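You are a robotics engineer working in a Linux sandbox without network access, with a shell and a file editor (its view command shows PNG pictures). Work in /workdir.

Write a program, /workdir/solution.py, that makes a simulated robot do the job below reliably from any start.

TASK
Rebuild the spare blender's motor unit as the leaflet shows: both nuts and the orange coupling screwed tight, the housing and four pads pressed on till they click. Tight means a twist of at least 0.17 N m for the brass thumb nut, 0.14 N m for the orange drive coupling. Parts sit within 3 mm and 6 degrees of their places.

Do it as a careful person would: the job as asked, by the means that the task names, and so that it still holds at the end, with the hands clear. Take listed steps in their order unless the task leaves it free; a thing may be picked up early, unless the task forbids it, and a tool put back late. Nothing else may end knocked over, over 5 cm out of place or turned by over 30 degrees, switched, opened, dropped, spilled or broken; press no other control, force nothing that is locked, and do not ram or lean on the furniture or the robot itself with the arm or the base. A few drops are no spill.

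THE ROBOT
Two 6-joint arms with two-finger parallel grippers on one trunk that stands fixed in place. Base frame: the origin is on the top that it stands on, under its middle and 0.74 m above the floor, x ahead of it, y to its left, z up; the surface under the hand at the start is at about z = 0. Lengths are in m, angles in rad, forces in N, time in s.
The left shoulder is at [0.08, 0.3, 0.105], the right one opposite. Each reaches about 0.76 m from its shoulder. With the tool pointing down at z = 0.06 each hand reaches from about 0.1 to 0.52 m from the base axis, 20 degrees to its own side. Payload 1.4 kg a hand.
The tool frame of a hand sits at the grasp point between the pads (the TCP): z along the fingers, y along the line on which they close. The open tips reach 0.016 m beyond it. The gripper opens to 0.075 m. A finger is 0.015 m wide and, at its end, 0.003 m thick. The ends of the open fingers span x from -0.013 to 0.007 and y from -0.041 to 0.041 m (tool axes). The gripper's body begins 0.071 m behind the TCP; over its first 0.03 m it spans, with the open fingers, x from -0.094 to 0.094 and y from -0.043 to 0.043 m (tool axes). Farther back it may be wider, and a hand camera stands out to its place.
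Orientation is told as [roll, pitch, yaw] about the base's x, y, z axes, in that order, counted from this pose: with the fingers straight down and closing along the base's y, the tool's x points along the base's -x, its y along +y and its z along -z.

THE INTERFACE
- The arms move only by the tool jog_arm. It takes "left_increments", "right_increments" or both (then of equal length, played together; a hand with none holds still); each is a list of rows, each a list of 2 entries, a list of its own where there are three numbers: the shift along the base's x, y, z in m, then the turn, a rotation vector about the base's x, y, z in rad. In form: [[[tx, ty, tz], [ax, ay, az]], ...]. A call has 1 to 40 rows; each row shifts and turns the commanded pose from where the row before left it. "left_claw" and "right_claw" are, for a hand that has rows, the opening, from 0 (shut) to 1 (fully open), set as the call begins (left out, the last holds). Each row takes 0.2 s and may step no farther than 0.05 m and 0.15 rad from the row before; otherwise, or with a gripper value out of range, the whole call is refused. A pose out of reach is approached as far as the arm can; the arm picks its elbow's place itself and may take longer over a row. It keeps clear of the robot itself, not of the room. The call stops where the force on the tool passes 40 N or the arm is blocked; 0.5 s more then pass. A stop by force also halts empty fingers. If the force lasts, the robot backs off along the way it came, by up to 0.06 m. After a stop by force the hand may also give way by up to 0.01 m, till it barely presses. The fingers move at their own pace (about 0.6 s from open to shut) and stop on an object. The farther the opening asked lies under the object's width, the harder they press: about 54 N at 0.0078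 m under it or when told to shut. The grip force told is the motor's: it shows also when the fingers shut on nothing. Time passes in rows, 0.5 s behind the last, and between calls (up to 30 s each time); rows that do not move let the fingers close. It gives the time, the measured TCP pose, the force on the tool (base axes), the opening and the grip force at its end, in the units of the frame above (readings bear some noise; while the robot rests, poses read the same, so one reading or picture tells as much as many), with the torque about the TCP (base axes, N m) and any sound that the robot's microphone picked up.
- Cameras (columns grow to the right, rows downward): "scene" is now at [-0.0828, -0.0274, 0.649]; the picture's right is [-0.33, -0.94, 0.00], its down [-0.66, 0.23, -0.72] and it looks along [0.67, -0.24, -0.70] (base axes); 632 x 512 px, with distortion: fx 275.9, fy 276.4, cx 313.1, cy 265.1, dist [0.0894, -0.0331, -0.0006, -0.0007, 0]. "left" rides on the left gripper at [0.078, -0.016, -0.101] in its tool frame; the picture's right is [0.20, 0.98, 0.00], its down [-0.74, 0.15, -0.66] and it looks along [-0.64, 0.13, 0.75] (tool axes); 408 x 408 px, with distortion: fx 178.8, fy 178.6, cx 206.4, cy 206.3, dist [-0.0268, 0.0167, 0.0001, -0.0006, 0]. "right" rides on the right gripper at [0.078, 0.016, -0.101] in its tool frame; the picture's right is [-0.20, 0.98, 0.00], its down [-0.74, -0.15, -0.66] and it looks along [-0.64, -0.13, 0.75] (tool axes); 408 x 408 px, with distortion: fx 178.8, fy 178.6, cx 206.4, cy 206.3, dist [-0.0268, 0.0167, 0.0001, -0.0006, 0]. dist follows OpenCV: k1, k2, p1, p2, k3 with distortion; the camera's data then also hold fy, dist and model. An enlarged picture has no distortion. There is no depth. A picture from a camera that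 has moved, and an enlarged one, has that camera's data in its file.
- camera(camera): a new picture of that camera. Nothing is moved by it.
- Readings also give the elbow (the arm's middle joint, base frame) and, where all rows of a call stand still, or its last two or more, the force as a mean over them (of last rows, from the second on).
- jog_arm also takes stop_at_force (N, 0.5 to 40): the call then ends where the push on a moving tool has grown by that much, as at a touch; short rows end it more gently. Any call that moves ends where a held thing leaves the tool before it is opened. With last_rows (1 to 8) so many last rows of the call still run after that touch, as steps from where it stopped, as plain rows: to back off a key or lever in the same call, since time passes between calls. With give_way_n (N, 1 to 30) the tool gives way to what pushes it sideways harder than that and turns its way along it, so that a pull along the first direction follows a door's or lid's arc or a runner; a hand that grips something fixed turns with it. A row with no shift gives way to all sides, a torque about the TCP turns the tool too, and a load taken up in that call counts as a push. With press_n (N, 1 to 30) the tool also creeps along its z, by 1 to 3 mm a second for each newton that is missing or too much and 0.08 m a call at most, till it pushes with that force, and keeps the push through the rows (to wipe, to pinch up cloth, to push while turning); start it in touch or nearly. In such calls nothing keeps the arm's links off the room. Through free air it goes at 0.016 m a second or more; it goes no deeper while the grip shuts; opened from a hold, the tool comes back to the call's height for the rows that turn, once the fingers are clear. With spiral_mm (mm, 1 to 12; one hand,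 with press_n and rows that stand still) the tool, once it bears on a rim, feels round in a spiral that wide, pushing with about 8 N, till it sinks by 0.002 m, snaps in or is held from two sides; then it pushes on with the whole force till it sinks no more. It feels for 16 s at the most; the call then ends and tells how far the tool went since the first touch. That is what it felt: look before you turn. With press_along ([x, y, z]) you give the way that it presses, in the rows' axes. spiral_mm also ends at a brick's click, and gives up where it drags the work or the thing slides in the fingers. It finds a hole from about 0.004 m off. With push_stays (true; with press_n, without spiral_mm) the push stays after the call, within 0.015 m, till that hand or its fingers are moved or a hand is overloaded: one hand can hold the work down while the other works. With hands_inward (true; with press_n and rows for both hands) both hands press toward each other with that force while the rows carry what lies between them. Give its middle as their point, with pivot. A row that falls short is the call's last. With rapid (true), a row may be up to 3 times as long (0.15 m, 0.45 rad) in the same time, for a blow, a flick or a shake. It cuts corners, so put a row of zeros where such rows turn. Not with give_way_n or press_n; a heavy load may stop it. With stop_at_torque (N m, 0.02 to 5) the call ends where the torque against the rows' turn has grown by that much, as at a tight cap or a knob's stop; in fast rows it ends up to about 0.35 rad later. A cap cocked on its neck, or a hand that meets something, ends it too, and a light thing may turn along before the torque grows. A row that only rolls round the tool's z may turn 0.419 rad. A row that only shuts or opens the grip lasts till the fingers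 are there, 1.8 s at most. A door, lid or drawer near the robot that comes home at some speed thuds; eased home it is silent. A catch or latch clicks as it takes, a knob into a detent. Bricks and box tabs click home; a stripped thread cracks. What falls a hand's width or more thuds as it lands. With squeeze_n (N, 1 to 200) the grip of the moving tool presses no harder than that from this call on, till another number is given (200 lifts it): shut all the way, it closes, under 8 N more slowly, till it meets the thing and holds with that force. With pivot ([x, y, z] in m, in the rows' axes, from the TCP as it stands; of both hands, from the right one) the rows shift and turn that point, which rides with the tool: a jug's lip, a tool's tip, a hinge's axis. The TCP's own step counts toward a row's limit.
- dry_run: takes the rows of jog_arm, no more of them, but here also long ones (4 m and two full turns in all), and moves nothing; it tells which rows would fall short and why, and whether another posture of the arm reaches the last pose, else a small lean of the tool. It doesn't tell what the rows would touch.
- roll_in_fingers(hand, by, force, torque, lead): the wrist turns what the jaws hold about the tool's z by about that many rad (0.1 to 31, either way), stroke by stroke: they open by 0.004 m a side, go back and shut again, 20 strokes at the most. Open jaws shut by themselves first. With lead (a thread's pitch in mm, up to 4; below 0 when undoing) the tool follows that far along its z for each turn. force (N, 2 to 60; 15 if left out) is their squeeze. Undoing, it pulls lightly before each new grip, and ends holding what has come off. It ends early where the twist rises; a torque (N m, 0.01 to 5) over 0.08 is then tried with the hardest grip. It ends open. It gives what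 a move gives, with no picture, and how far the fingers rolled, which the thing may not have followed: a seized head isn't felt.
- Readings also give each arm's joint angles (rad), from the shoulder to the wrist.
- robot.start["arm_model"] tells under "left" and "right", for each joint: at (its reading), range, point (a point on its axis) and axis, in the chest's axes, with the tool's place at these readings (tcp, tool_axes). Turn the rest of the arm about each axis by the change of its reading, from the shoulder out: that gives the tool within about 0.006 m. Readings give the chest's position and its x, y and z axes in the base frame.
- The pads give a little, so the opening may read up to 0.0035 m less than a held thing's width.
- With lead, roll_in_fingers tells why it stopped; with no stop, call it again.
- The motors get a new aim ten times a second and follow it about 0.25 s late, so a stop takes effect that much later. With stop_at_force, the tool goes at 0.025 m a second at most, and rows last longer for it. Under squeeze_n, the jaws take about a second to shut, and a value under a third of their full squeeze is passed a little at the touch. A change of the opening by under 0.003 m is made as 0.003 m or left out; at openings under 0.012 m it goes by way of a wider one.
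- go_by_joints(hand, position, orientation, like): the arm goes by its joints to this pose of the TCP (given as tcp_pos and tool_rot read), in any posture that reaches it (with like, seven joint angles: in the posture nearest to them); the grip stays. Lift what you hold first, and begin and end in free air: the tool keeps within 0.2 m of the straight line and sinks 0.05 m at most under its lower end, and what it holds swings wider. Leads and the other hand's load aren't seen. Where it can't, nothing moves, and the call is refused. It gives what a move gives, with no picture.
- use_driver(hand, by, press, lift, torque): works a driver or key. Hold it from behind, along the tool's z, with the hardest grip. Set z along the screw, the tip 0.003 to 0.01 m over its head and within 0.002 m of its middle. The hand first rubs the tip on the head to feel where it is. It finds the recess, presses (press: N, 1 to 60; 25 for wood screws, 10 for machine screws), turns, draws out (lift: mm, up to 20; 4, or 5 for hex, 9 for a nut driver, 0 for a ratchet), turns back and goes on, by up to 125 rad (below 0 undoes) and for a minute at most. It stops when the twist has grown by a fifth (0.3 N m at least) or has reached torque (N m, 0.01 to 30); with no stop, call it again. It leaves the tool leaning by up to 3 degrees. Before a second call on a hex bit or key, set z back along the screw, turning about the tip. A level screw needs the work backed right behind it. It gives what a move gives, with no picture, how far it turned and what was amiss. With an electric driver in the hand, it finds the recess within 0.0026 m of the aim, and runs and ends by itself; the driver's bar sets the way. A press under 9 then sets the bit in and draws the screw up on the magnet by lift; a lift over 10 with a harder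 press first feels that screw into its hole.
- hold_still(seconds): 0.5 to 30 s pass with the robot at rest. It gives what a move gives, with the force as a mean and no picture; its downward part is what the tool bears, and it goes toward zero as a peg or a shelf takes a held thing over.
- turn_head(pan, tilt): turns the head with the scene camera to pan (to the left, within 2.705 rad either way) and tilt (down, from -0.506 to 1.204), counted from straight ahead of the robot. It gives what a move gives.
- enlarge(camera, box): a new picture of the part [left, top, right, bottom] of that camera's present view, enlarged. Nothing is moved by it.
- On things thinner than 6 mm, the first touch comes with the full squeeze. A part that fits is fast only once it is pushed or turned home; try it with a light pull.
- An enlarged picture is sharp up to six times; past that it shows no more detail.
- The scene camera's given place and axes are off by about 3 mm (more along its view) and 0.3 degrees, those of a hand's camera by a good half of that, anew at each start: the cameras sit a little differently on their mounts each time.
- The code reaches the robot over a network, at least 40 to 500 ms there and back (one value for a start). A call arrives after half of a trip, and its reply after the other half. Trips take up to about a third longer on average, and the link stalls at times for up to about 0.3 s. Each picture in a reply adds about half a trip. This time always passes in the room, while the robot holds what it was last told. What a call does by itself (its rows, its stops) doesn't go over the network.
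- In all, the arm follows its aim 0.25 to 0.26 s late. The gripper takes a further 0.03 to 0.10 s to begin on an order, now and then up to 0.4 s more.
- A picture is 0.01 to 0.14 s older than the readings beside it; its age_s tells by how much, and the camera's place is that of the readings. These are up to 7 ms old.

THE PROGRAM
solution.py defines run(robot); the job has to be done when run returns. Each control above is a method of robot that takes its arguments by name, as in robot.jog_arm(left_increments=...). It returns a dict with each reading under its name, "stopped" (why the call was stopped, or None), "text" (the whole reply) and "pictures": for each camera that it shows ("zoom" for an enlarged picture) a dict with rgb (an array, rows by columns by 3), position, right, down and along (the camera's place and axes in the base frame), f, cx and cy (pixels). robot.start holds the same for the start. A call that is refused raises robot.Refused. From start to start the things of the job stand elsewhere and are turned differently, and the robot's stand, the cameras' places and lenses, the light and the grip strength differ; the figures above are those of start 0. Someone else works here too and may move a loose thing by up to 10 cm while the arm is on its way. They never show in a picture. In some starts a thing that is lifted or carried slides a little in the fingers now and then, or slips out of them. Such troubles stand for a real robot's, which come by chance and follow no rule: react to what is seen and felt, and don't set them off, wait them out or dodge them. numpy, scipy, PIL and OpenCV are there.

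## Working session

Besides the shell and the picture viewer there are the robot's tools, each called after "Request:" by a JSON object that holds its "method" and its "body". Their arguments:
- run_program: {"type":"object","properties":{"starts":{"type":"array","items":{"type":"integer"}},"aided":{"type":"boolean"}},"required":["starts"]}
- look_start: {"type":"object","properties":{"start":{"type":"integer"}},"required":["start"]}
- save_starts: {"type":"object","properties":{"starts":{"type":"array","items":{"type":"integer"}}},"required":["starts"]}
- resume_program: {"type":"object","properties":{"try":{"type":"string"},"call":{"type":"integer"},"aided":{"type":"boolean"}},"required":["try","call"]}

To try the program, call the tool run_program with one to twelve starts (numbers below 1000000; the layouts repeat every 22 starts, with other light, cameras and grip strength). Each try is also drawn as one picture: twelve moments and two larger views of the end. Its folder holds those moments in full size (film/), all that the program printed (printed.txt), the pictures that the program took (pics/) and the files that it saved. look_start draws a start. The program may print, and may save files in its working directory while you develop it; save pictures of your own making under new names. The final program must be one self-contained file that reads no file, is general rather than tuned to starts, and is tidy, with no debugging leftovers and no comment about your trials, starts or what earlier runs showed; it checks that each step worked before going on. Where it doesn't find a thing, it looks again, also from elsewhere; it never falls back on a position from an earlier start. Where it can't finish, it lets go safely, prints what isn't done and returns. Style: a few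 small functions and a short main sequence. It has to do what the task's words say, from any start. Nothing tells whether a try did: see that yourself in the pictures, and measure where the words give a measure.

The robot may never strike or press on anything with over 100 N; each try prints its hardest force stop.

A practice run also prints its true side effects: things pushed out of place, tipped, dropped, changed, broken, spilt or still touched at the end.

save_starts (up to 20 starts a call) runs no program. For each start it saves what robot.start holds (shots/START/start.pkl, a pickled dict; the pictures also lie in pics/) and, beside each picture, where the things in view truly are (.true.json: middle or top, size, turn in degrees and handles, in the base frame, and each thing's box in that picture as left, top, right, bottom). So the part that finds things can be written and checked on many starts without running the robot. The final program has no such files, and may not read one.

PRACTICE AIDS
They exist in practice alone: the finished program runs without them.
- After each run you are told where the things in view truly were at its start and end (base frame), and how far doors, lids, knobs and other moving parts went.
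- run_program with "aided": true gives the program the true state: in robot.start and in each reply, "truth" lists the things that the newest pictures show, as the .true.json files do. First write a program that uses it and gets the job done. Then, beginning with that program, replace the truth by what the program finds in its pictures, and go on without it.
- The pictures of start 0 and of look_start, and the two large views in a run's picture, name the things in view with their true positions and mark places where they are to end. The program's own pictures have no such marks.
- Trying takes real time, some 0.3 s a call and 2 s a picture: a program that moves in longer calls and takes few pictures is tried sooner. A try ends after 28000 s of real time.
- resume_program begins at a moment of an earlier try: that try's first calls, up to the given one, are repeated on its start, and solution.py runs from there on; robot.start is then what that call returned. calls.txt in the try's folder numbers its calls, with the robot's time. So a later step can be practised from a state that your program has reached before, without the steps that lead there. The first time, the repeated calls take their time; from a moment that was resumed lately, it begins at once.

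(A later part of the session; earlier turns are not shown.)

```bash
cd /workdir && ls && wc -l src/*.py
```

```text
__pycache__
an1.py
an2.py
an3.py
an4.py
bias.py
bias2.py
build.py
cal1.py
cal2.py
cal3.py
cal4.py
cal5.py
cal6.py
cal7.py
cal8.py
calib.py
ck.py
clicks.py
cv.py
dd.py
dev.py
devrun.py
devsolution.py
devtruth.py
dropdata.py
ed.py
fails.py
fake.py
final_v025.py
lg.sh
mont.py
old_test010.py
pics
runs
sheet.py
shots
solution.py
src
src_v019
src_v021
src_v022
src_v023
src_v024
src_v025
start0
stats.py
tight.py
vis0.py
viz.py
  197 src/a_geometry.py
  143 src/b_vision.py
  126 src/c_parts.py
  147 src/c_search.py
  189 src/d_arm.py
   95 src/e_plan.py
  260 src/f_bench.py
  133 src/g_job.py
  294 src/h_build.py
 1584 total
```

```bash
cd /workdir && cat src/a_geometry.py src/b_vision.py
```

```text
import contextlib
import functools
import itertools
import re

import cv2
import numpy as np
from scipy.spatial import ConvexHull
from scipy.spatial.transform import Rotation

cv2.setNumThreads(1)
MM = 0.001
DOWN = np.diag([-1.0, 1.0, -1.0])


class Trouble(Exception):
    """A step did not work."""


class Fall(Trouble):
    """A part has got away, and may lie anywhere and anyhow."""


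# ---------------------------------------------------------------- poses

def turn(vector):
    return cv2.Rodrigues(np.array(vector, float))[0]


def turn_of(R):
    return Rotation.from_matrix(R).as_rotvec()


def pose(position=(0, 0, 0), R=np.eye(3)):
    T = np.eye(4)
    T[:3, :3], T[:3, 3] = R, position
    return T


def standing(x, y, z, yaw=0.0):
    return pose((x, y, z), turn((0, 0, yaw)))


def pointing(position, yaw, tilt=0.0):
    """A tool pose: heading yaw, the fingers tilted forward from straight down."""
    return pose(position, turn((0, 0, yaw)) @ turn((0, -tilt, 0)) @ DOWN)


def raised(T, dz):
    return pose((0, 0, dz)) @ T


def yaw_of(T):
    return np.arctan2(T[1, 0] - T[0, 1], T[0, 0] + T[1, 1])


def upright(T, z=None):
    return standing(T[0, 3], T[1, 3], T[2, 3] if z is None else z, yaw_of(T))


def wrap(angle, period=2 * np.pi):
    return (angle + period / 2) % period - period / 2


def gap(A, B):
    """The shift and the turn, in base axes, that lead from pose A to pose B."""
    return np.r_[B[:3, 3] - A[:3, 3], turn_of(B[:3, :3] @ A[:3, :3].T)]


def apply(T, points):
    return points @ T[:3, :3].T + T[:3, 3]


inv, norm = np.linalg.inv, np.linalg.norm


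# ---------------------------------------------------------------- shapes (given in mm, kept in m)

def rim(x, y, z, hx, hy, r, spacing):
    """Points and tangents round a level rounded rectangle."""
    points, tangents = [], []
    n = max(4, int(np.ceil(r * np.pi / 2 / spacing))) if r else 0
    for k, signs in enumerate([(1, 1), (-1, 1), (-1, -1), (1, -1)]):
        straight = 2 * ((hy if k % 2 else hx) - r)
        m = round(straight / spacing)
        a = np.r_[k + (np.arange(n) + 0.5) / max(n, 1), np.full(m, k + 1)] * np.pi / 2
        run = np.r_[np.zeros(n), (np.arange(m) + 0.5) / max(m, 1) * straight]
        t = np.c_[-np.sin(a), np.cos(a), 0 * a]
        corner = (x + signs[0] * (hx - r), y + signs[1] * (hy - r), z)
        points.append(corner + r * np.c_[np.cos(a), np.sin(a), 0 * a] + run[:, None] * t)
        tangents.append(t)
    return np.vstack(points) * MM, np.vstack(tangents)


def segment(a, b, spacing):
    a, b = np.array(a, float), np.array(b, float)
    n = max(2, int(norm(b - a) / spacing))
    return (a + np.outer((np.arange(n) + 0.5) / n, b - a)) * MM, np.tile((b - a) / norm(b - a), (n, 1))


def hull(points):
    """The bounding planes of a convex body."""
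    return np.unique(np.round(ConvexHull(points).equations, 6), axis=0)


class Solid:
    """An upright cylinder or rounded box, wider by flare at its foot; with no height, a level outline.

    shows names the edges that a picture shows clearly: t(op rim), b(ottom rim), s(ides).
    """

    def __init__(self, x, y, z0, z1, r, half=None, flare=0.0, shows="ts"):
        hx, hy = half or (r, r)
        self.size, self.shows = (x, y, z0, z1, r, hx, hy, flare), shows
        self.spacing = float(np.clip((hx + hy) / 16, 0.9, 3))
        ends = {"t": (z1, 0), "b": (z0, flare)}
        self.rims = [rim(x, y, z, hx + g, hy + g, r and r + g, self.spacing)
                     for key, (z, g) in ends.items() if key in shows]
        self.planes, self.surface = None, np.zeros((0, 3))
        if z1 > z0:
            self.planes = hull(self.rings([(z0 + 0.15, flare - 0.15), (z1 - 0.15, -0.15)], 1e3))
            sides = np.linspace((z0, flare), (z1, 0), int((z1 - z0) / 8) + 2)
            self.surface = self.rings([*sides, *[(z1, -g) for g in np.arange(8, min(hx, hy), 8)]], 8)

    def rings(self, levels, spacing):
        """Points round the solid at these heights, each with its growth in width."""
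        x, y, _, _, r, hx, hy, _ = self.size
        return np.vstack([rim(x, y, z, hx + g, hy + g, max(r + g, 0.3), spacing)[0] for z, g in levels])

    def edges(self, eye):
        """Points and tangents of the rims, and of the sides as seen from eye."""
        x, y, z0, z1, r, hx, hy, flare = self.size
        found = list(self.rims)
        if z1 > z0 and "s" in self.shows:
            for signs in {(a * (hx > r), b * (hy > r)) for a in (1, -1) for b in (1, -1)}:
                centre = np.array([x + signs[0] * (hx - r), y + signs[1] * (hy - r)])
                d = eye[:2] / MM - centre
                spread = np.arccos(np.clip((r + flare * (z1 - eye[2] / MM) / (z1 - z0)) / norm(d), -1, 1))
                for a in np.arctan2(d[1], d[0]) + np.array([spread, -spread])[:2 if r else 1]:
                    n = np.array([np.cos(a), np.sin(a)])
                    if not r or (0 < spread < np.pi and min(n * signs) >= 0):
                        found.append(segment([*centre + (r + flare) * n, z0], [*centre + r * n, z1],
                                             1.3 * self.spacing))
        return found


class Wire:
    """A line of straight edges that hides nothing."""
    planes, surface = None, np.zeros((0, 3))

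    def __init__(self, *points):
        self.lines = [segment(a, b, 0.8) for a, b in zip(points, points[1:])]

    def edges(self, eye):
        return self.lines


class Mark(Wire):
    """A line on a shape's -x face, which counts only where that face is seen fairly squarely."""

    def edges(self, eye):
        return self.lines if self.lines[0][0][0, 0] - eye[0] > 0.25 * norm(eye) else []


class Shield(Wire):
    """A body that hides edges and shows none."""

    def __init__(self, planes):
        self.lines, self.planes = [], planes


def hole(x, y, z, r):
    return Solid(x, y, z, z, r)


def bodies(shape, T):
    """The planes of a shape's solids, with the shape at pose T."""
    return [s.planes @ inv(T) for s in shape if s.planes is not None]


def grown(planes, by):
    return planes - (0, 0, 0, by)


def hidden(points, eye, planes):
    """Which points the convex body hides from eye."""
    a, b = (planes[:, :3] @ np.atleast_2d(p).T + planes[:, 3:] for p in (points, eye))
    out = ~((a > 0) & (b > 0)).any(0)
    a = a[:, out]
    t = a / (a - b + 1e-15)
    out[out] = np.where(a > 0, t, 0).max(0) < np.where(b > 0, t, 1).min(0)
    return out


def clearance(points, obstacles):
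    """Roughly the least distance from the points to the convex obstacles; below 0 inside one."""
    return min((p[:, :3] @ points.T + p[:, 3:]).max(0).min(initial=1.0) for p in obstacles)
from a_geometry import *  # dev


# ---------------------------------------------------------------- pictures

def camera_pose(picture):
    axes = np.c_[picture["right"], picture["down"], picture["along"]]
    return pose(picture["position"], Rotation.from_matrix(axes).as_matrix())


class View:
    """An undistorted picture, its camera's pose, and the bodies that are known to block it."""

    def __init__(self, picture, T, blockers=()):
        self.rgb, self.f, self.centre = picture["rgb"], picture["f"], np.array([picture["cx"], picture["cy"]])
        self.T, self.blockers = T, list(blockers)

    def tones(self):
        return cv2.GaussianBlur(np.sqrt(self.rgb + np.float32(4)), (0, 0), 0.8)

    def pixels(self, points):
        X = apply(inv(self.T), points)
        return self.centre + self.f * X[..., :2] / np.maximum(X[..., 2:], 0.01)

    def slid(self, T, z):
        """Pose T slid along the line of sight to height z."""
        ray = T[:3, 3] - self.T[:3, 3]
        return pose(ray * (z - T[2, 3]) / ray[2]) @ T

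    def shrunk(self, scale):
        rgb = cv2.resize(self.rgb, None, fx=scale, fy=scale, interpolation=cv2.INTER_AREA)
        cx, cy = (self.centre + 0.5) * scale - 0.5
        return View({"rgb": rgb, "f": self.f * scale, "cx": cx, "cy": cy}, self.T, self.blockers)

    def inside(self, pixels):
        return ((pixels > 4) & (pixels < np.array(self.rgb.shape[1::-1]) - 5)).all(-1)

    def sample(self, pixels):
        u = pixels.astype(np.float32)
        return cv2.remap(self.tones, u[..., 0], u[..., 1], cv2.INTER_LINEAR, borderMode=cv2.BORDER_REPLICATE)

    def outline(self, shape, T, others=()):
        """The points and tangents, in the shape's own frame, of its edges that are in sight at pose T."""
        eye = (inv(T) @ self.T)[:3, 3]
        P, D = (np.vstack(c) for c in zip(*[e for s in shape for e in s.edges(eye)]))
        keep = self.inside(self.pixels(apply(T, P)))
        for planes in [b @ T for b in [*self.blockers, *others]] + bodies(shape, np.eye(4)):
            keep[keep] = ~hidden(P[keep], eye, planes)
        return P[keep], D[keep]

    def normals(self, P, D, T):
        U = self.pixels(apply(T, P))
        d = self.pixels(apply(T, P + 1e-5 * D)) - U
        return U, np.c_[-d[:, 1], d[:, 0]] / (norm(d, axis=1)[:, None] + 1e-12)

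    def edges_near(self, U, N, reach):
        """For each pixel, the best edge within reach along its normal, and the strength of that edge."""
        k = np.arange(-int(reach) - 3, int(reach) + 4)
        line = U[:, None] + k[:, None] * N[:, None]
        profile = sum(self.sample(line + j * N[:, None, ::-1] * (1, -1)) for j in (-1.5, 0, 1.5)) / 3
        g = norm(profile[:, 2:] - profile[:, :-2], axis=2) / 2
        mid, k, i = g[:, 1:-1], k[2:-2], np.arange(len(U))
        merit = ((mid >= g[:, :-2]) & (mid > g[:, 2:])) * np.minimum(mid, 0.5 + 0.2 * mid)
        j = (merit * np.exp(-0.5 * (k / (0.6 * reach)) ** 2)).argmax(1)
        a, b, c, found = g[i, j], g[i, j + 1], g[i, j + 2], merit[i, j] > 0
        offset = k[j] + 0.5 * (a - c) / np.minimum(a - 2 * b + c, -1e-6)
        return U + (offset * found)[:, None] * N, b * found


def edge_maps(tones, blur):
    """How clearly an edge runs through each pixel, for eight directions of its normal."""
    smooth = cv2.GaussianBlur(tones, (0, 0), blur)
    gx, gy = (cv2.Sobel(smooth, -1, *d, scale=max(blur, 1) / 8) for d in ((1, 0), (0, 1)))
    xx, xy, yy = (np.einsum("ijk,ijk->ij", a, b) for a, b in ((gx, gx), (gx, gy), (gy, gy)))
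    angles = np.arange(8, dtype=np.float32) * np.pi / 8
    across = np.array([np.sqrt(abs(xx * c * c + 2 * xy * c * s + yy * s * s))
                       for c, s in zip(np.cos(angles), np.sin(angles))])
    return np.clip(across - np.roll(across, 4, axis=0), 0, 0.4) / 0.4


def zoom(robot, camera, wide, T, points, margin, blockers=()):
    """An enlarged view that holds the points with a margin round them; the camera is at pose T."""
    X = apply(inv(T), points)
    depth, size = np.maximum(X[:, 2:], 0.02), np.array(wide["rgb"].shape[1::-1])
    middle, spare = (wide["cx"], wide["cy"]) + wide["f"] * X[:, :2] / depth, wide["f"] * margin / depth
    low, high = np.clip((middle - spare).min(0), 0, size), np.clip((middle + spare).max(0), 0, size)
    half = size / 2 * max(((high - low) / size).max(), 1 / 6)
    centre = np.clip((low + high) / 2, half, size - half)
    reply = robot.enlarge(camera=camera, box=[float(v) for v in (*centre - half, *centre + half)])
    return View(reply["pictures"]["zoom"], T, blockers)


def direction_bins(N):
    return np.round(np.arctan2(N[:, 1], N[:, 0]) / np.pi * 8).astype(int) % 8


def snap(view, shape, T, reach, others=()):
    """Pose T shifted across the view, by up to reach, so that the outline lies best on edges."""
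    P, D = view.outline(shape, T, others)
    if len(P) < 12:
        return T
    every = len(P) // 300 + 1
    U, N = view.normals(P[::every], D[::every], T)
    per_pixel = apply(inv(view.T) @ T, P)[:, 2].mean() / view.f
    k = max(1, round(reach / per_pixel / 25))
    n = int(reach / per_pixel / k) + 1
    low, high = np.round(U).min(0) - n * k, np.round(U).max(0) + n * k + 1
    pixels = np.stack(np.meshgrid(*map(np.arange, low, high)), -1)
    maps = edge_maps(view.sample(pixels), 0.8 * k)
    total = sum(maps[b, v:v + 2 * n * k + 1:k, u:u + 2 * n * k + 1:k]
                for b, (u, v) in zip(direction_bins(N), (np.round(U) - low - n * k).astype(int)))
    shift = (np.array(np.unravel_index(total.argmax(), total.shape))[::-1] - n) * k * per_pixel
    return pose(view.T[:3, :2] @ shift) @ T


def fit(view, shape, T, doubt, reach=0.0, others=()):
    """The pose near T at which the shape's edges lie on the picture's, and the share of them that do.

    doubt says how far T may be off: (sideways, up, tilt, yaw). reach is the width of a first rough search.
    """
    prior, stiffness = T, np.diag(1 / np.array(doubt)[[0, 0, 1, 2, 2, 3]] ** 2)
    if reach:
        T = snap(view, shape, T, reach, others)
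    for stage, window in enumerate((11, 8, 6, 4.5, 3.2, 2.5, 2.5)):
        if stage % 3 == 0:
            P, D = view.outline(shape, T, others)
            if len(P) < 12:
                return T, 0.0
        U, N = view.normals(P, D, T)
        targets, strength = view.edges_near(U, N, window)
        for width in np.array([0.5, 0.3, 0.2]) * window:
            local = inv(view.T) @ T
            X = apply(local, P)
            miss = ((targets - view.pixels(apply(T, P))) * N).sum(1)
            A = (np.c_[N, -(N * X[:, :2]).sum(1) / X[:, 2]] * view.f / X[:, 2:]) @ local[:3, :3]
            J = np.c_[A, np.cross(P, A)]
            weight = 0.5 * np.clip((strength - 0.08) / 0.25, 0, 1) / (1 + (miss / width) ** 2) ** 2
            drift = gap(np.eye(4), inv(prior) @ T)
            step = np.linalg.solve(J.T @ (J * weight[:, None]) + stiffness,
                                   J.T @ (weight * miss) - stiffness @ drift)
            T = T @ pose(step[:3], turn(step[3:]))
    return T, float(np.mean((abs(miss) < 1) & (strength > 0.15)))
```

```bash
cd /workdir && cat src/c_parts.py src/c_search.py
```

```text
from b_vision import *  # dev


# ---------------------------------------------------------------- the parts

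class Part:
    """A kind of part. Its frame is at the middle of its foot; the switch's side of the unit is -x.

    colour: that of the first solid's top, as in tint().
    grip: the width between the fingers, the height of their tips over the foot, the top of what they hold.
    seats: (x, y, z, entry) in the chassis's frame, where entry is the foot's height as it meets its guide.
    period: the turn after which it looks the same, 0 if it is round.
    across: the heading of the hand that it has to be gripped with, if any.
    """

    def __init__(self, name, shape, colour, grip, seats, period=0.0, squeeze=25, across=None):
        self.name, self.shape, self.colour = name, shape, np.array(colour, np.float32)
        self.period, self.squeeze, self.across = period, squeeze, across
        self.width, self.tips, self.top = np.array(grip) * MM
        self.seats = [(pose(np.array(s[:3]) * MM), (s[3] - s[2]) * MM) for s in seats]
        self.surface = np.vstack([s.surface for s in shape])
        self.radius, self.height = norm(self.surface[:, :2], axis=1).max(), self.surface[:, 2].max()
        self.envelope, self.middle = hull(self.surface), np.array([0, 0, self.height / 2])
        self.size = norm(self.surface - self.middle, axis=1).max()


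def tube(r, bore, height):
    return [Solid(0, 0, 0, height, r, shows="tbs"), hole(0, 0, height, bore), hole(0, 0, 0, bore)]


CORNERS = [(1, 1), (-1, -1), (1, -1), (-1, 1)]
PINS = [(22 * a, 46 * b, 88 if a == b else 80.3) for a, b in CORNERS]
PEGS = [(44 * a, 44 * b) for a, b in CORNERS]
PEG = [Solid(0, 0, 0.3, 6.6, 3.6, shows="bs"), hole(0, 0, 7.6, 2.6)]

CHASSIS = Part("chassis", [
    Solid(0, 0, 4.6, 14.7, 29.7, (78.5, 78.5), shows="tbs"),
    Solid(52.3, 0, 14.7, 25.4, 14), hole(52.3, 0, 25.4, 11.2),
    *[Solid(-66.3, y, 14.7, 30.1, 2.6) for y in (17, -17)],
    *[Solid(x, y, 14.7, 59.3, 7.5, flare=1.6) for x, y, _ in PINS],
    *[Solid(x, y, 59.3, top, 3 if top > 85 else 2.7) for x, y, top in PINS],
], (0, 0.04, -1.05), grip=(0, 0, 0), seats=[(0, 0, 0, 0)], period=2 * np.pi)
CAPACITOR = Part("capacitor", [Solid(0, 0, 0, 41.3, 11, shows="tbs"), hole(0, 0, 42, 7.95)],
                 (0.2, -1.3, -0.2), grip=(22, 26, 41), seats=[(52.3, 0, 14.5, 25.4)])
SWITCH = Part("switch", [
    Solid(0, 0, 0, 42, 0, (9, 25), shows="tbs"), *[hole(0, y, z, 3.5) for y in (17.15, -17.15) for z in (0, 42)],
    Solid(-13.5, 0, 7, 27, 0, (4.4, 10), shows=""),
    Mark(*[(-18, 11.3 * np.cos(a), 17.2 + 11.3 * np.sin(a)) for a in np.linspace(0, 2 * np.pi, 17)]),
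], (0, 0, -1.45), grip=(18, 32, 42), seats=[(-66.3, 0, 14.5, 30.1)], period=2 * np.pi, across=np.pi / 2)
MOUNT = Part("mount", tube(8.87, 3.44, 10), (0.95, -0.27, -1.15), grip=(18, 2.5, 10),
             seats=[(x, y, 59.1, top) for x, y, top in PINS], squeeze=12)
MOTOR = Part("motor", [
    Solid(0, 0, 51.8, 55, 0, (32, 56), shows="tbs"), Solid(0, 0, 0, 51.8, 6, (28, 28), shows=""),
    Solid(0, 0, 55, 74.8, 14.85), Solid(0, 0, 74.8, 128, 3.85), *[hole(x, y, 55, 3.65) for x, y, _ in PINS],
], (0.06, -0.09, -0.8), grip=(29.7, 58, 75), seats=[(0, 0, 17.6, 36.2)], period=np.pi, squeeze=54)
NUT = Part("nut", [
    Solid(0, 0, 13.4, 14, 11, shows="t"), Solid(0, 0, 3.9, 13.4, 11.45, shows="bs"), hole(0, 0, 14, 3.35),
    Solid(0, 0, 0, 3.9, 6.6, shows="b"), hole(0, 0, 0, 3.35),
], (0.3, -1.35, -0.9), grip=(22.8, 4, 14), seats=[(x, y, 72.2, top) for x, y, top in PINS[:2]])
FAN = Part("fan", [Solid(0, 0, 0, 2, 29, shows="t"), Solid(0, 0, 2, 18.5, 10), hole(0, 0, 18.5, 4.4), hole(0, 0, 0, 4.4)],
           (-0.65, 0.46, -1.15), grip=(20, 10, 18.5), seats=[(0, 0, 92.3, 145.6)])
HOUSING = Part("housing", [
    Solid(0, 0, 99.3, 103.8, 27, (66.6, 66.6), shows="t"), Solid(0, 0, 2.3, 99.3, 21.8, (67.1, 67.1), 7.9, "tbs"),
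    Solid(0, 0, 103.8, 118.5, 21), hole(0, 0, 118.5, 5.8), *[Solid(x, y, 103.8, 111.5, 3.5) for x, y in PEGS],
    Mark((-75, -26, 2.3), (-71.6, -26, 44.2), (-71.6, 26, 44.2), (-75, 26, 2.3)),
], (0.04, -0.02, -1.45), grip=(42, 106, 118), seats=[(0, 0, 14, 55)], period=2 * np.pi, squeeze=54)
RING = Part("ring", tube(29, 21.6, 11.5), (0.04, -0.08, 0.1), grip=(58, 2.5, 11.5), seats=[(0, 0, 118, 132.5)])
WASHER = Part("washer", tube(14, 4.3, 3.8), (-0.76, -0.56, -0.5), grip=(28, -2.2, 4), seats=[(0, 0, 132.5, 146)])
COUPLING = Part("coupling", [
    Solid(0, 0, 0, 12, 15.4, shows="t"), Solid(0, 0, 0, 11, 16, shows="bs"), hole(0, 0, 12, 4.25),
    Solid(0, 0, 12, 18, 0.5, shows=""), hole(0, 0, 0, 4.25),
], (0.7, -1.2, -0.8), grip=(32, 3, 12), seats=[(0, 0, 136.3, 146)])
PAD = Part("pad", [Solid(0, 0, 0, 13.2, 9, shows="tbs"), Solid(0, 0, 0, 8.1, 9.2, shows="t"), hole(0, 0, 0, 4)], (-0.02, 0.04, -0.26),
           grip=(18, 4, 14), seats=[(x, y, 118.5, 125.5) for x, y in PEGS], squeeze=12)
PARTS = [CHASSIS, CAPACITOR, SWITCH, MOUNT, MOTOR, NUT, FAN, HOUSING, RING, WASHER, COUPLING, PAD]


class Thing:
    """One part and where it is. z is the height of what it stands on; of one that has fallen, that is not known."""

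    def __init__(self, part, T, fallen=False):
        self.part, self.T, self.z, self.width = part, T, None if fallen else T[2, 3], part.width
        self.seated, self.sure = part is CHASSIS, True

    def __str__(self):
        return self.part.name

    @property
    def stands(self):
        return self.T[2, 2] > np.cos(0.15)

    def surface(self):
        return apply(self.T, self.part.surface)

    def bodies(self):
        return bodies(self.part.shape, self.T)


# ---------------------------------------------------------------- the hand, in its tool frame

TIP = 0.014
FINGER = np.array([(7, 0, 14), (7, 2.5, 14), (-8, 0, 15), (-8, 2.5, 15), (8, 0, -63), (8, 24, -55),
                   (4, 25, -63), (-62, 0, -63), (-50, 24, -63)])


def box(low, high):
    return np.array(list(itertools.product(*zip(low, high))))


SIGHT = hull(np.vstack([box((14, -8, -20), (26, 8, -12)), box((70, -20, -100), (86, 20, -92))]) * MM)


@functools.lru_cache(None)
def hand_hulls(opening):
    """The corners and planes of the two fingers, the gripper's body and its camera, at an opening in mm."""
    half = max(45, opening / 2 + 26)
    blocks = [(FINGER + (0, opening / 2, 0)) * (1, s, 1) for s in (1, -1)]
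    blocks += [box((-85, -half, -190), (9, half, -64)), box((9, -38, -135), (102, 38, -88))]
    return np.vstack(blocks) * MM, [hull(b * MM) for b in blocks]


def finger_wires(opening):
    """The fingers' edges that the hand's own camera sees, at an opening in mm."""
    lines = [[(6.45, 2.85, 12.5), (6.6, 7.45, -13.5), (6.55, 22.5, -49.5)],
             [(-6.35, 0, 13.5), (-42.4, 0, -34.5)], [(6.4, 0, 13.4), (-5.3, 0, 14.4)]]
    return [Wire(*(np.array(line) + (0, opening / 2, 0)) * (1, s, 1)) for line in lines for s in (1, -1)]
from c_parts import *  # dev


# ---------------------------------------------------------------- finding things

BENCH = (0.04, -0.72), (0.6, 0.6)  # what the arms can reach
MAT = 0.008
MAT_COLOUR = np.array((-0.25, 0.06, -0.52), np.float32)
STAND = 0.008  # the washer waits on a stand


def bench_grid(cell, z):
    (x0, y0), (x1, y1) = BENCH
    return np.stack(np.meshgrid(np.arange(x0, x1, cell), np.arange(y0, y1, cell), [z], indexing="ij"), -1)[:, :, 0]


def panorama(enlarge, rows=2, columns=5, f=1100):
    """One sharp view of the bench, pieced together from enlarged ones."""
    xs, ys = (np.linspace(a, b, n + 1) for a, b, n in zip(*BENCH, (rows, columns)))
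    views = [enlarge(box((x0, y0, 0), (x1, y1, 0.02)), 0.01)
             for x0, x1 in zip(xs, xs[1:]) for y0, y1 in zip(ys, ys[1:])]
    corners = np.vstack([(np.array([(0, 0), v.rgb.shape[1::-1]]) - v.centre) * f / v.f for v in views])
    low, size = corners.min(0), np.ptp(corners, axis=0).astype(int)
    rgb = np.zeros((*size[::-1], 3), np.uint8)
    for v in sorted(views, key=lambda v: v.f):
        cv2.warpAffine(v.rgb, np.c_[np.eye(2) * f / v.f, -v.centre * f / v.f - low], tuple(size), rgb,
                       borderMode=cv2.BORDER_TRANSPARENT)
    return View({"rgb": rgb, "f": f, "cx": -low[0], "cy": -low[1]}, views[0].T, views[0].blockers)


def table_tone(view):
    pixels = view.pixels(bench_grid(0.01, 0))
    tones = view.sample(pixels)[view.inside(pixels)]
    ranked = tones[np.argsort(tones.sum(1))]
    return ranked[int(0.75 * len(ranked)):int(0.95 * len(ranked))].mean(0)


def tint(tones, white):
    """A colour against the table's: the logarithms of red / green, blue / green and green."""
    r, g, b = np.moveaxis(2 * np.log(tones / white), -1, 0)
    return np.stack([r - g, b - g, g], -1)


def likeness(tints, colour):
    spread = np.array([1, 1, 0], np.float32) * (0.1 + 0.2 * norm(colour[:2])) + np.float32((0, 0, 0.45))
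    return np.exp(-0.5 * (((tints - colour) / spread) ** 2).sum(-1))


def find_mats(view):
    """The mats that the parts lie on, each as the corners of a rectangle."""
    grid = bench_grid(0.004, MAT)
    tints = tint(view.sample(view.pixels(grid)), table_tone(view))
    mask = (norm(tints[..., :2] - MAT_COLOUR[:2], axis=-1) < 0.12).astype(np.uint8)
    mask = cv2.morphologyEx(mask, cv2.MORPH_OPEN, np.ones((3, 3)))
    outlines = cv2.findContours(mask, cv2.RETR_EXTERNAL, cv2.CHAIN_APPROX_SIMPLE)[0]
    return [np.float32(cv2.boxPoints(cv2.minAreaRect(c))[:, ::-1] * 0.004 + BENCH[0])
            for c in outlines if cv2.contourArea(c) * 0.004 ** 2 > 0.025]


def spots(view, part, z, count):
    """The poses at height z where the outline and the colour of the part's top suit the view best."""
    face, cell = part.shape[0], 0.002 if part.radius > 0.05 else 0.001
    grid = bench_grid(cell, z + face.size[3] * MM)
    (h, w), m = grid.shape[:2], int(part.radius / cell) + 2
    tones = view.sample(view.pixels(grid))
    edges = np.pad(edge_maps(tones, 1), ((0, 0), (m, m), (m, m)))
    colour = np.pad(likeness(tint(tones, table_tone(view)), part.colour), m)
    P, D = (c[::len(c) // 40 + 1] for c in face.rims[0])
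    best, yaws = np.zeros((2, h, w), np.float32)
    for yaw in np.arange(0, np.pi, 3 * cell / part.radius) if part.period else [0]:
        R = turn((0, 0, yaw))[:2].T
        outer, inner = (np.round(k * P @ R / cell).astype(int) + m for k in (1, 0.85))
        score = sum(edges[b, i:i + h, j:j + w] for b, (i, j) in zip(direction_bins(D @ R * (1, -1)), outer))
        score *= sum(colour[i:i + h, j:j + w] for i, j in inner) / len(P) ** 2
        yaws[score > best], best = yaw, np.maximum(best, score)
    for _ in range(count):
        i, j = np.unravel_index(best.argmax(), best.shape)
        if best[i, j] > 0.15:
            yield standing(*grid[i, j, :2], z, yaws[i, j]), best[i, j]
        cv2.circle(best, (int(j), int(i)), min(m, 15), 0, -1)


def sightings(view, part, ground, count):
    """Up to count places where the part stands, the likeliest first; ground gives the bench's height at a pose."""
    found = []
    for T, promise in spots(view, part, MAT, count + 2) if count else ():
        T = view.slid(T, ground(T) + STAND * (part is WASHER))
        fits = [(T @ standing(0, 0, 0, yaw), 0) for yaw in np.arange(0, max(part.period, 0.1), np.pi / 2)]
        for _ in range(2):
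            fits = [fit(view, part.shape, near, (0.01, 0.005, 0.01, 0.05), 0.004) for near, _ in fits]
        seen, score = max(fits, key=lambda f: (f[1] - 0.3) * len(view.outline(part.shape, f[0])[0]))
        note("spot", part.name, score, promise, seen[:3, 3])
        if score > 0.5 and all(norm(gap(seen, other)[:2]) > part.radius for _, other in found):
            found.append((score * promise, view.slid(upright(seen), T[2, 3])))
    return [T for _, T in sorted(found, key=lambda f: -f[0])[:count]]


# ---------------------------------------------------------------- finding what has fallen

def patches(view, part, before, known, count=3):
    """The points where the view shows the part's colour, unlike the view before and apart from the known ones."""
    cell, z = 0.002, MAT + min(part.radius, part.height) / 2
    grid, n = bench_grid(cell, z), int(min(part.radius, 0.03) / cell)
    pixels = view.pixels(grid)
    tones = view.sample(pixels)
    score = likeness(tint(tones, table_tone(view)), part.colour) * view.inside(pixels)
    if before:
        score *= np.clip(norm(tones - before.sample(before.pixels(grid)), axis=2) - 0.4, 0, 1)
    score = cv2.blur(score, (n, n))
    for k in range(len(known) + count):
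        point = grid[np.unravel_index(score.argmax(), score.shape)]
        if k < len(known):
            point = view.slid(known[k] @ pose(part.middle), z)[:3, 3]
        elif score.max() > 0.15:
            yield point
        score[norm(grid - point, axis=2) < 1.3 * part.size] = 0


def attitudes(part):
    """The turns in which a part may lie, roughly; one with like ends is never upside down."""
    for lean in np.radians((0, 65, 90, 115, 180)[:3 if part in (MOUNT, RING, WASHER) else 5]):
        level = abs(np.sin(lean)) < 0.1
        for yaw in np.arange(0, part.period + 0.01 if level else 2 * np.pi, np.pi / 8):
            for spin in np.arange(0, 0.01 if level else max(part.period, 0.01), np.pi / 2):
                yield turn((0, 0, yaw)) @ turn((0, lean, 0)) @ turn((0, 0, spin))


def laid(part, R, point):
    """The pose of a part, turned by R, that lies on level ground with its middle over this point."""
    return pose((*point[:2] - (R @ part.middle)[:2], point[2] - (part.surface @ R[2]).min()), R)


def judge(view, part, T, reach):
    """The pose near T that suits the view, and its worth: the edges that are found, less those that are not."""
    T, score = fit(view, part.shape, T, (reach, 0.006, 0.2, 0.2), reach)
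    return T, (score - 0.5) * len(view.outline(part.shape, T)[0])


def ways_to_lie(view, part, point, reach):
    """The likeliest poses of a part that lies anyhow near this point of the ground, each with its worth."""
    small = view.shrunk(min(1, 45 * norm(point - view.T[:3, 3]) / part.size / view.f))
    rough = sorted((judge(small, part, laid(part, R, point), reach) for R in attitudes(part)), key=lambda f: -f[1])
    found = []
    for T, worth in sorted((judge(view, part, T, 0.003) for T, _ in rough[:12]), key=lambda f: -f[1]):
        if all(T[:3, 2] @ other[:3, 2] < 0.95 or part.period and norm(gap(T, other)[3:]) > 0.3 for other, _ in found):
            found.append((T, worth))
    return found[:4]
```

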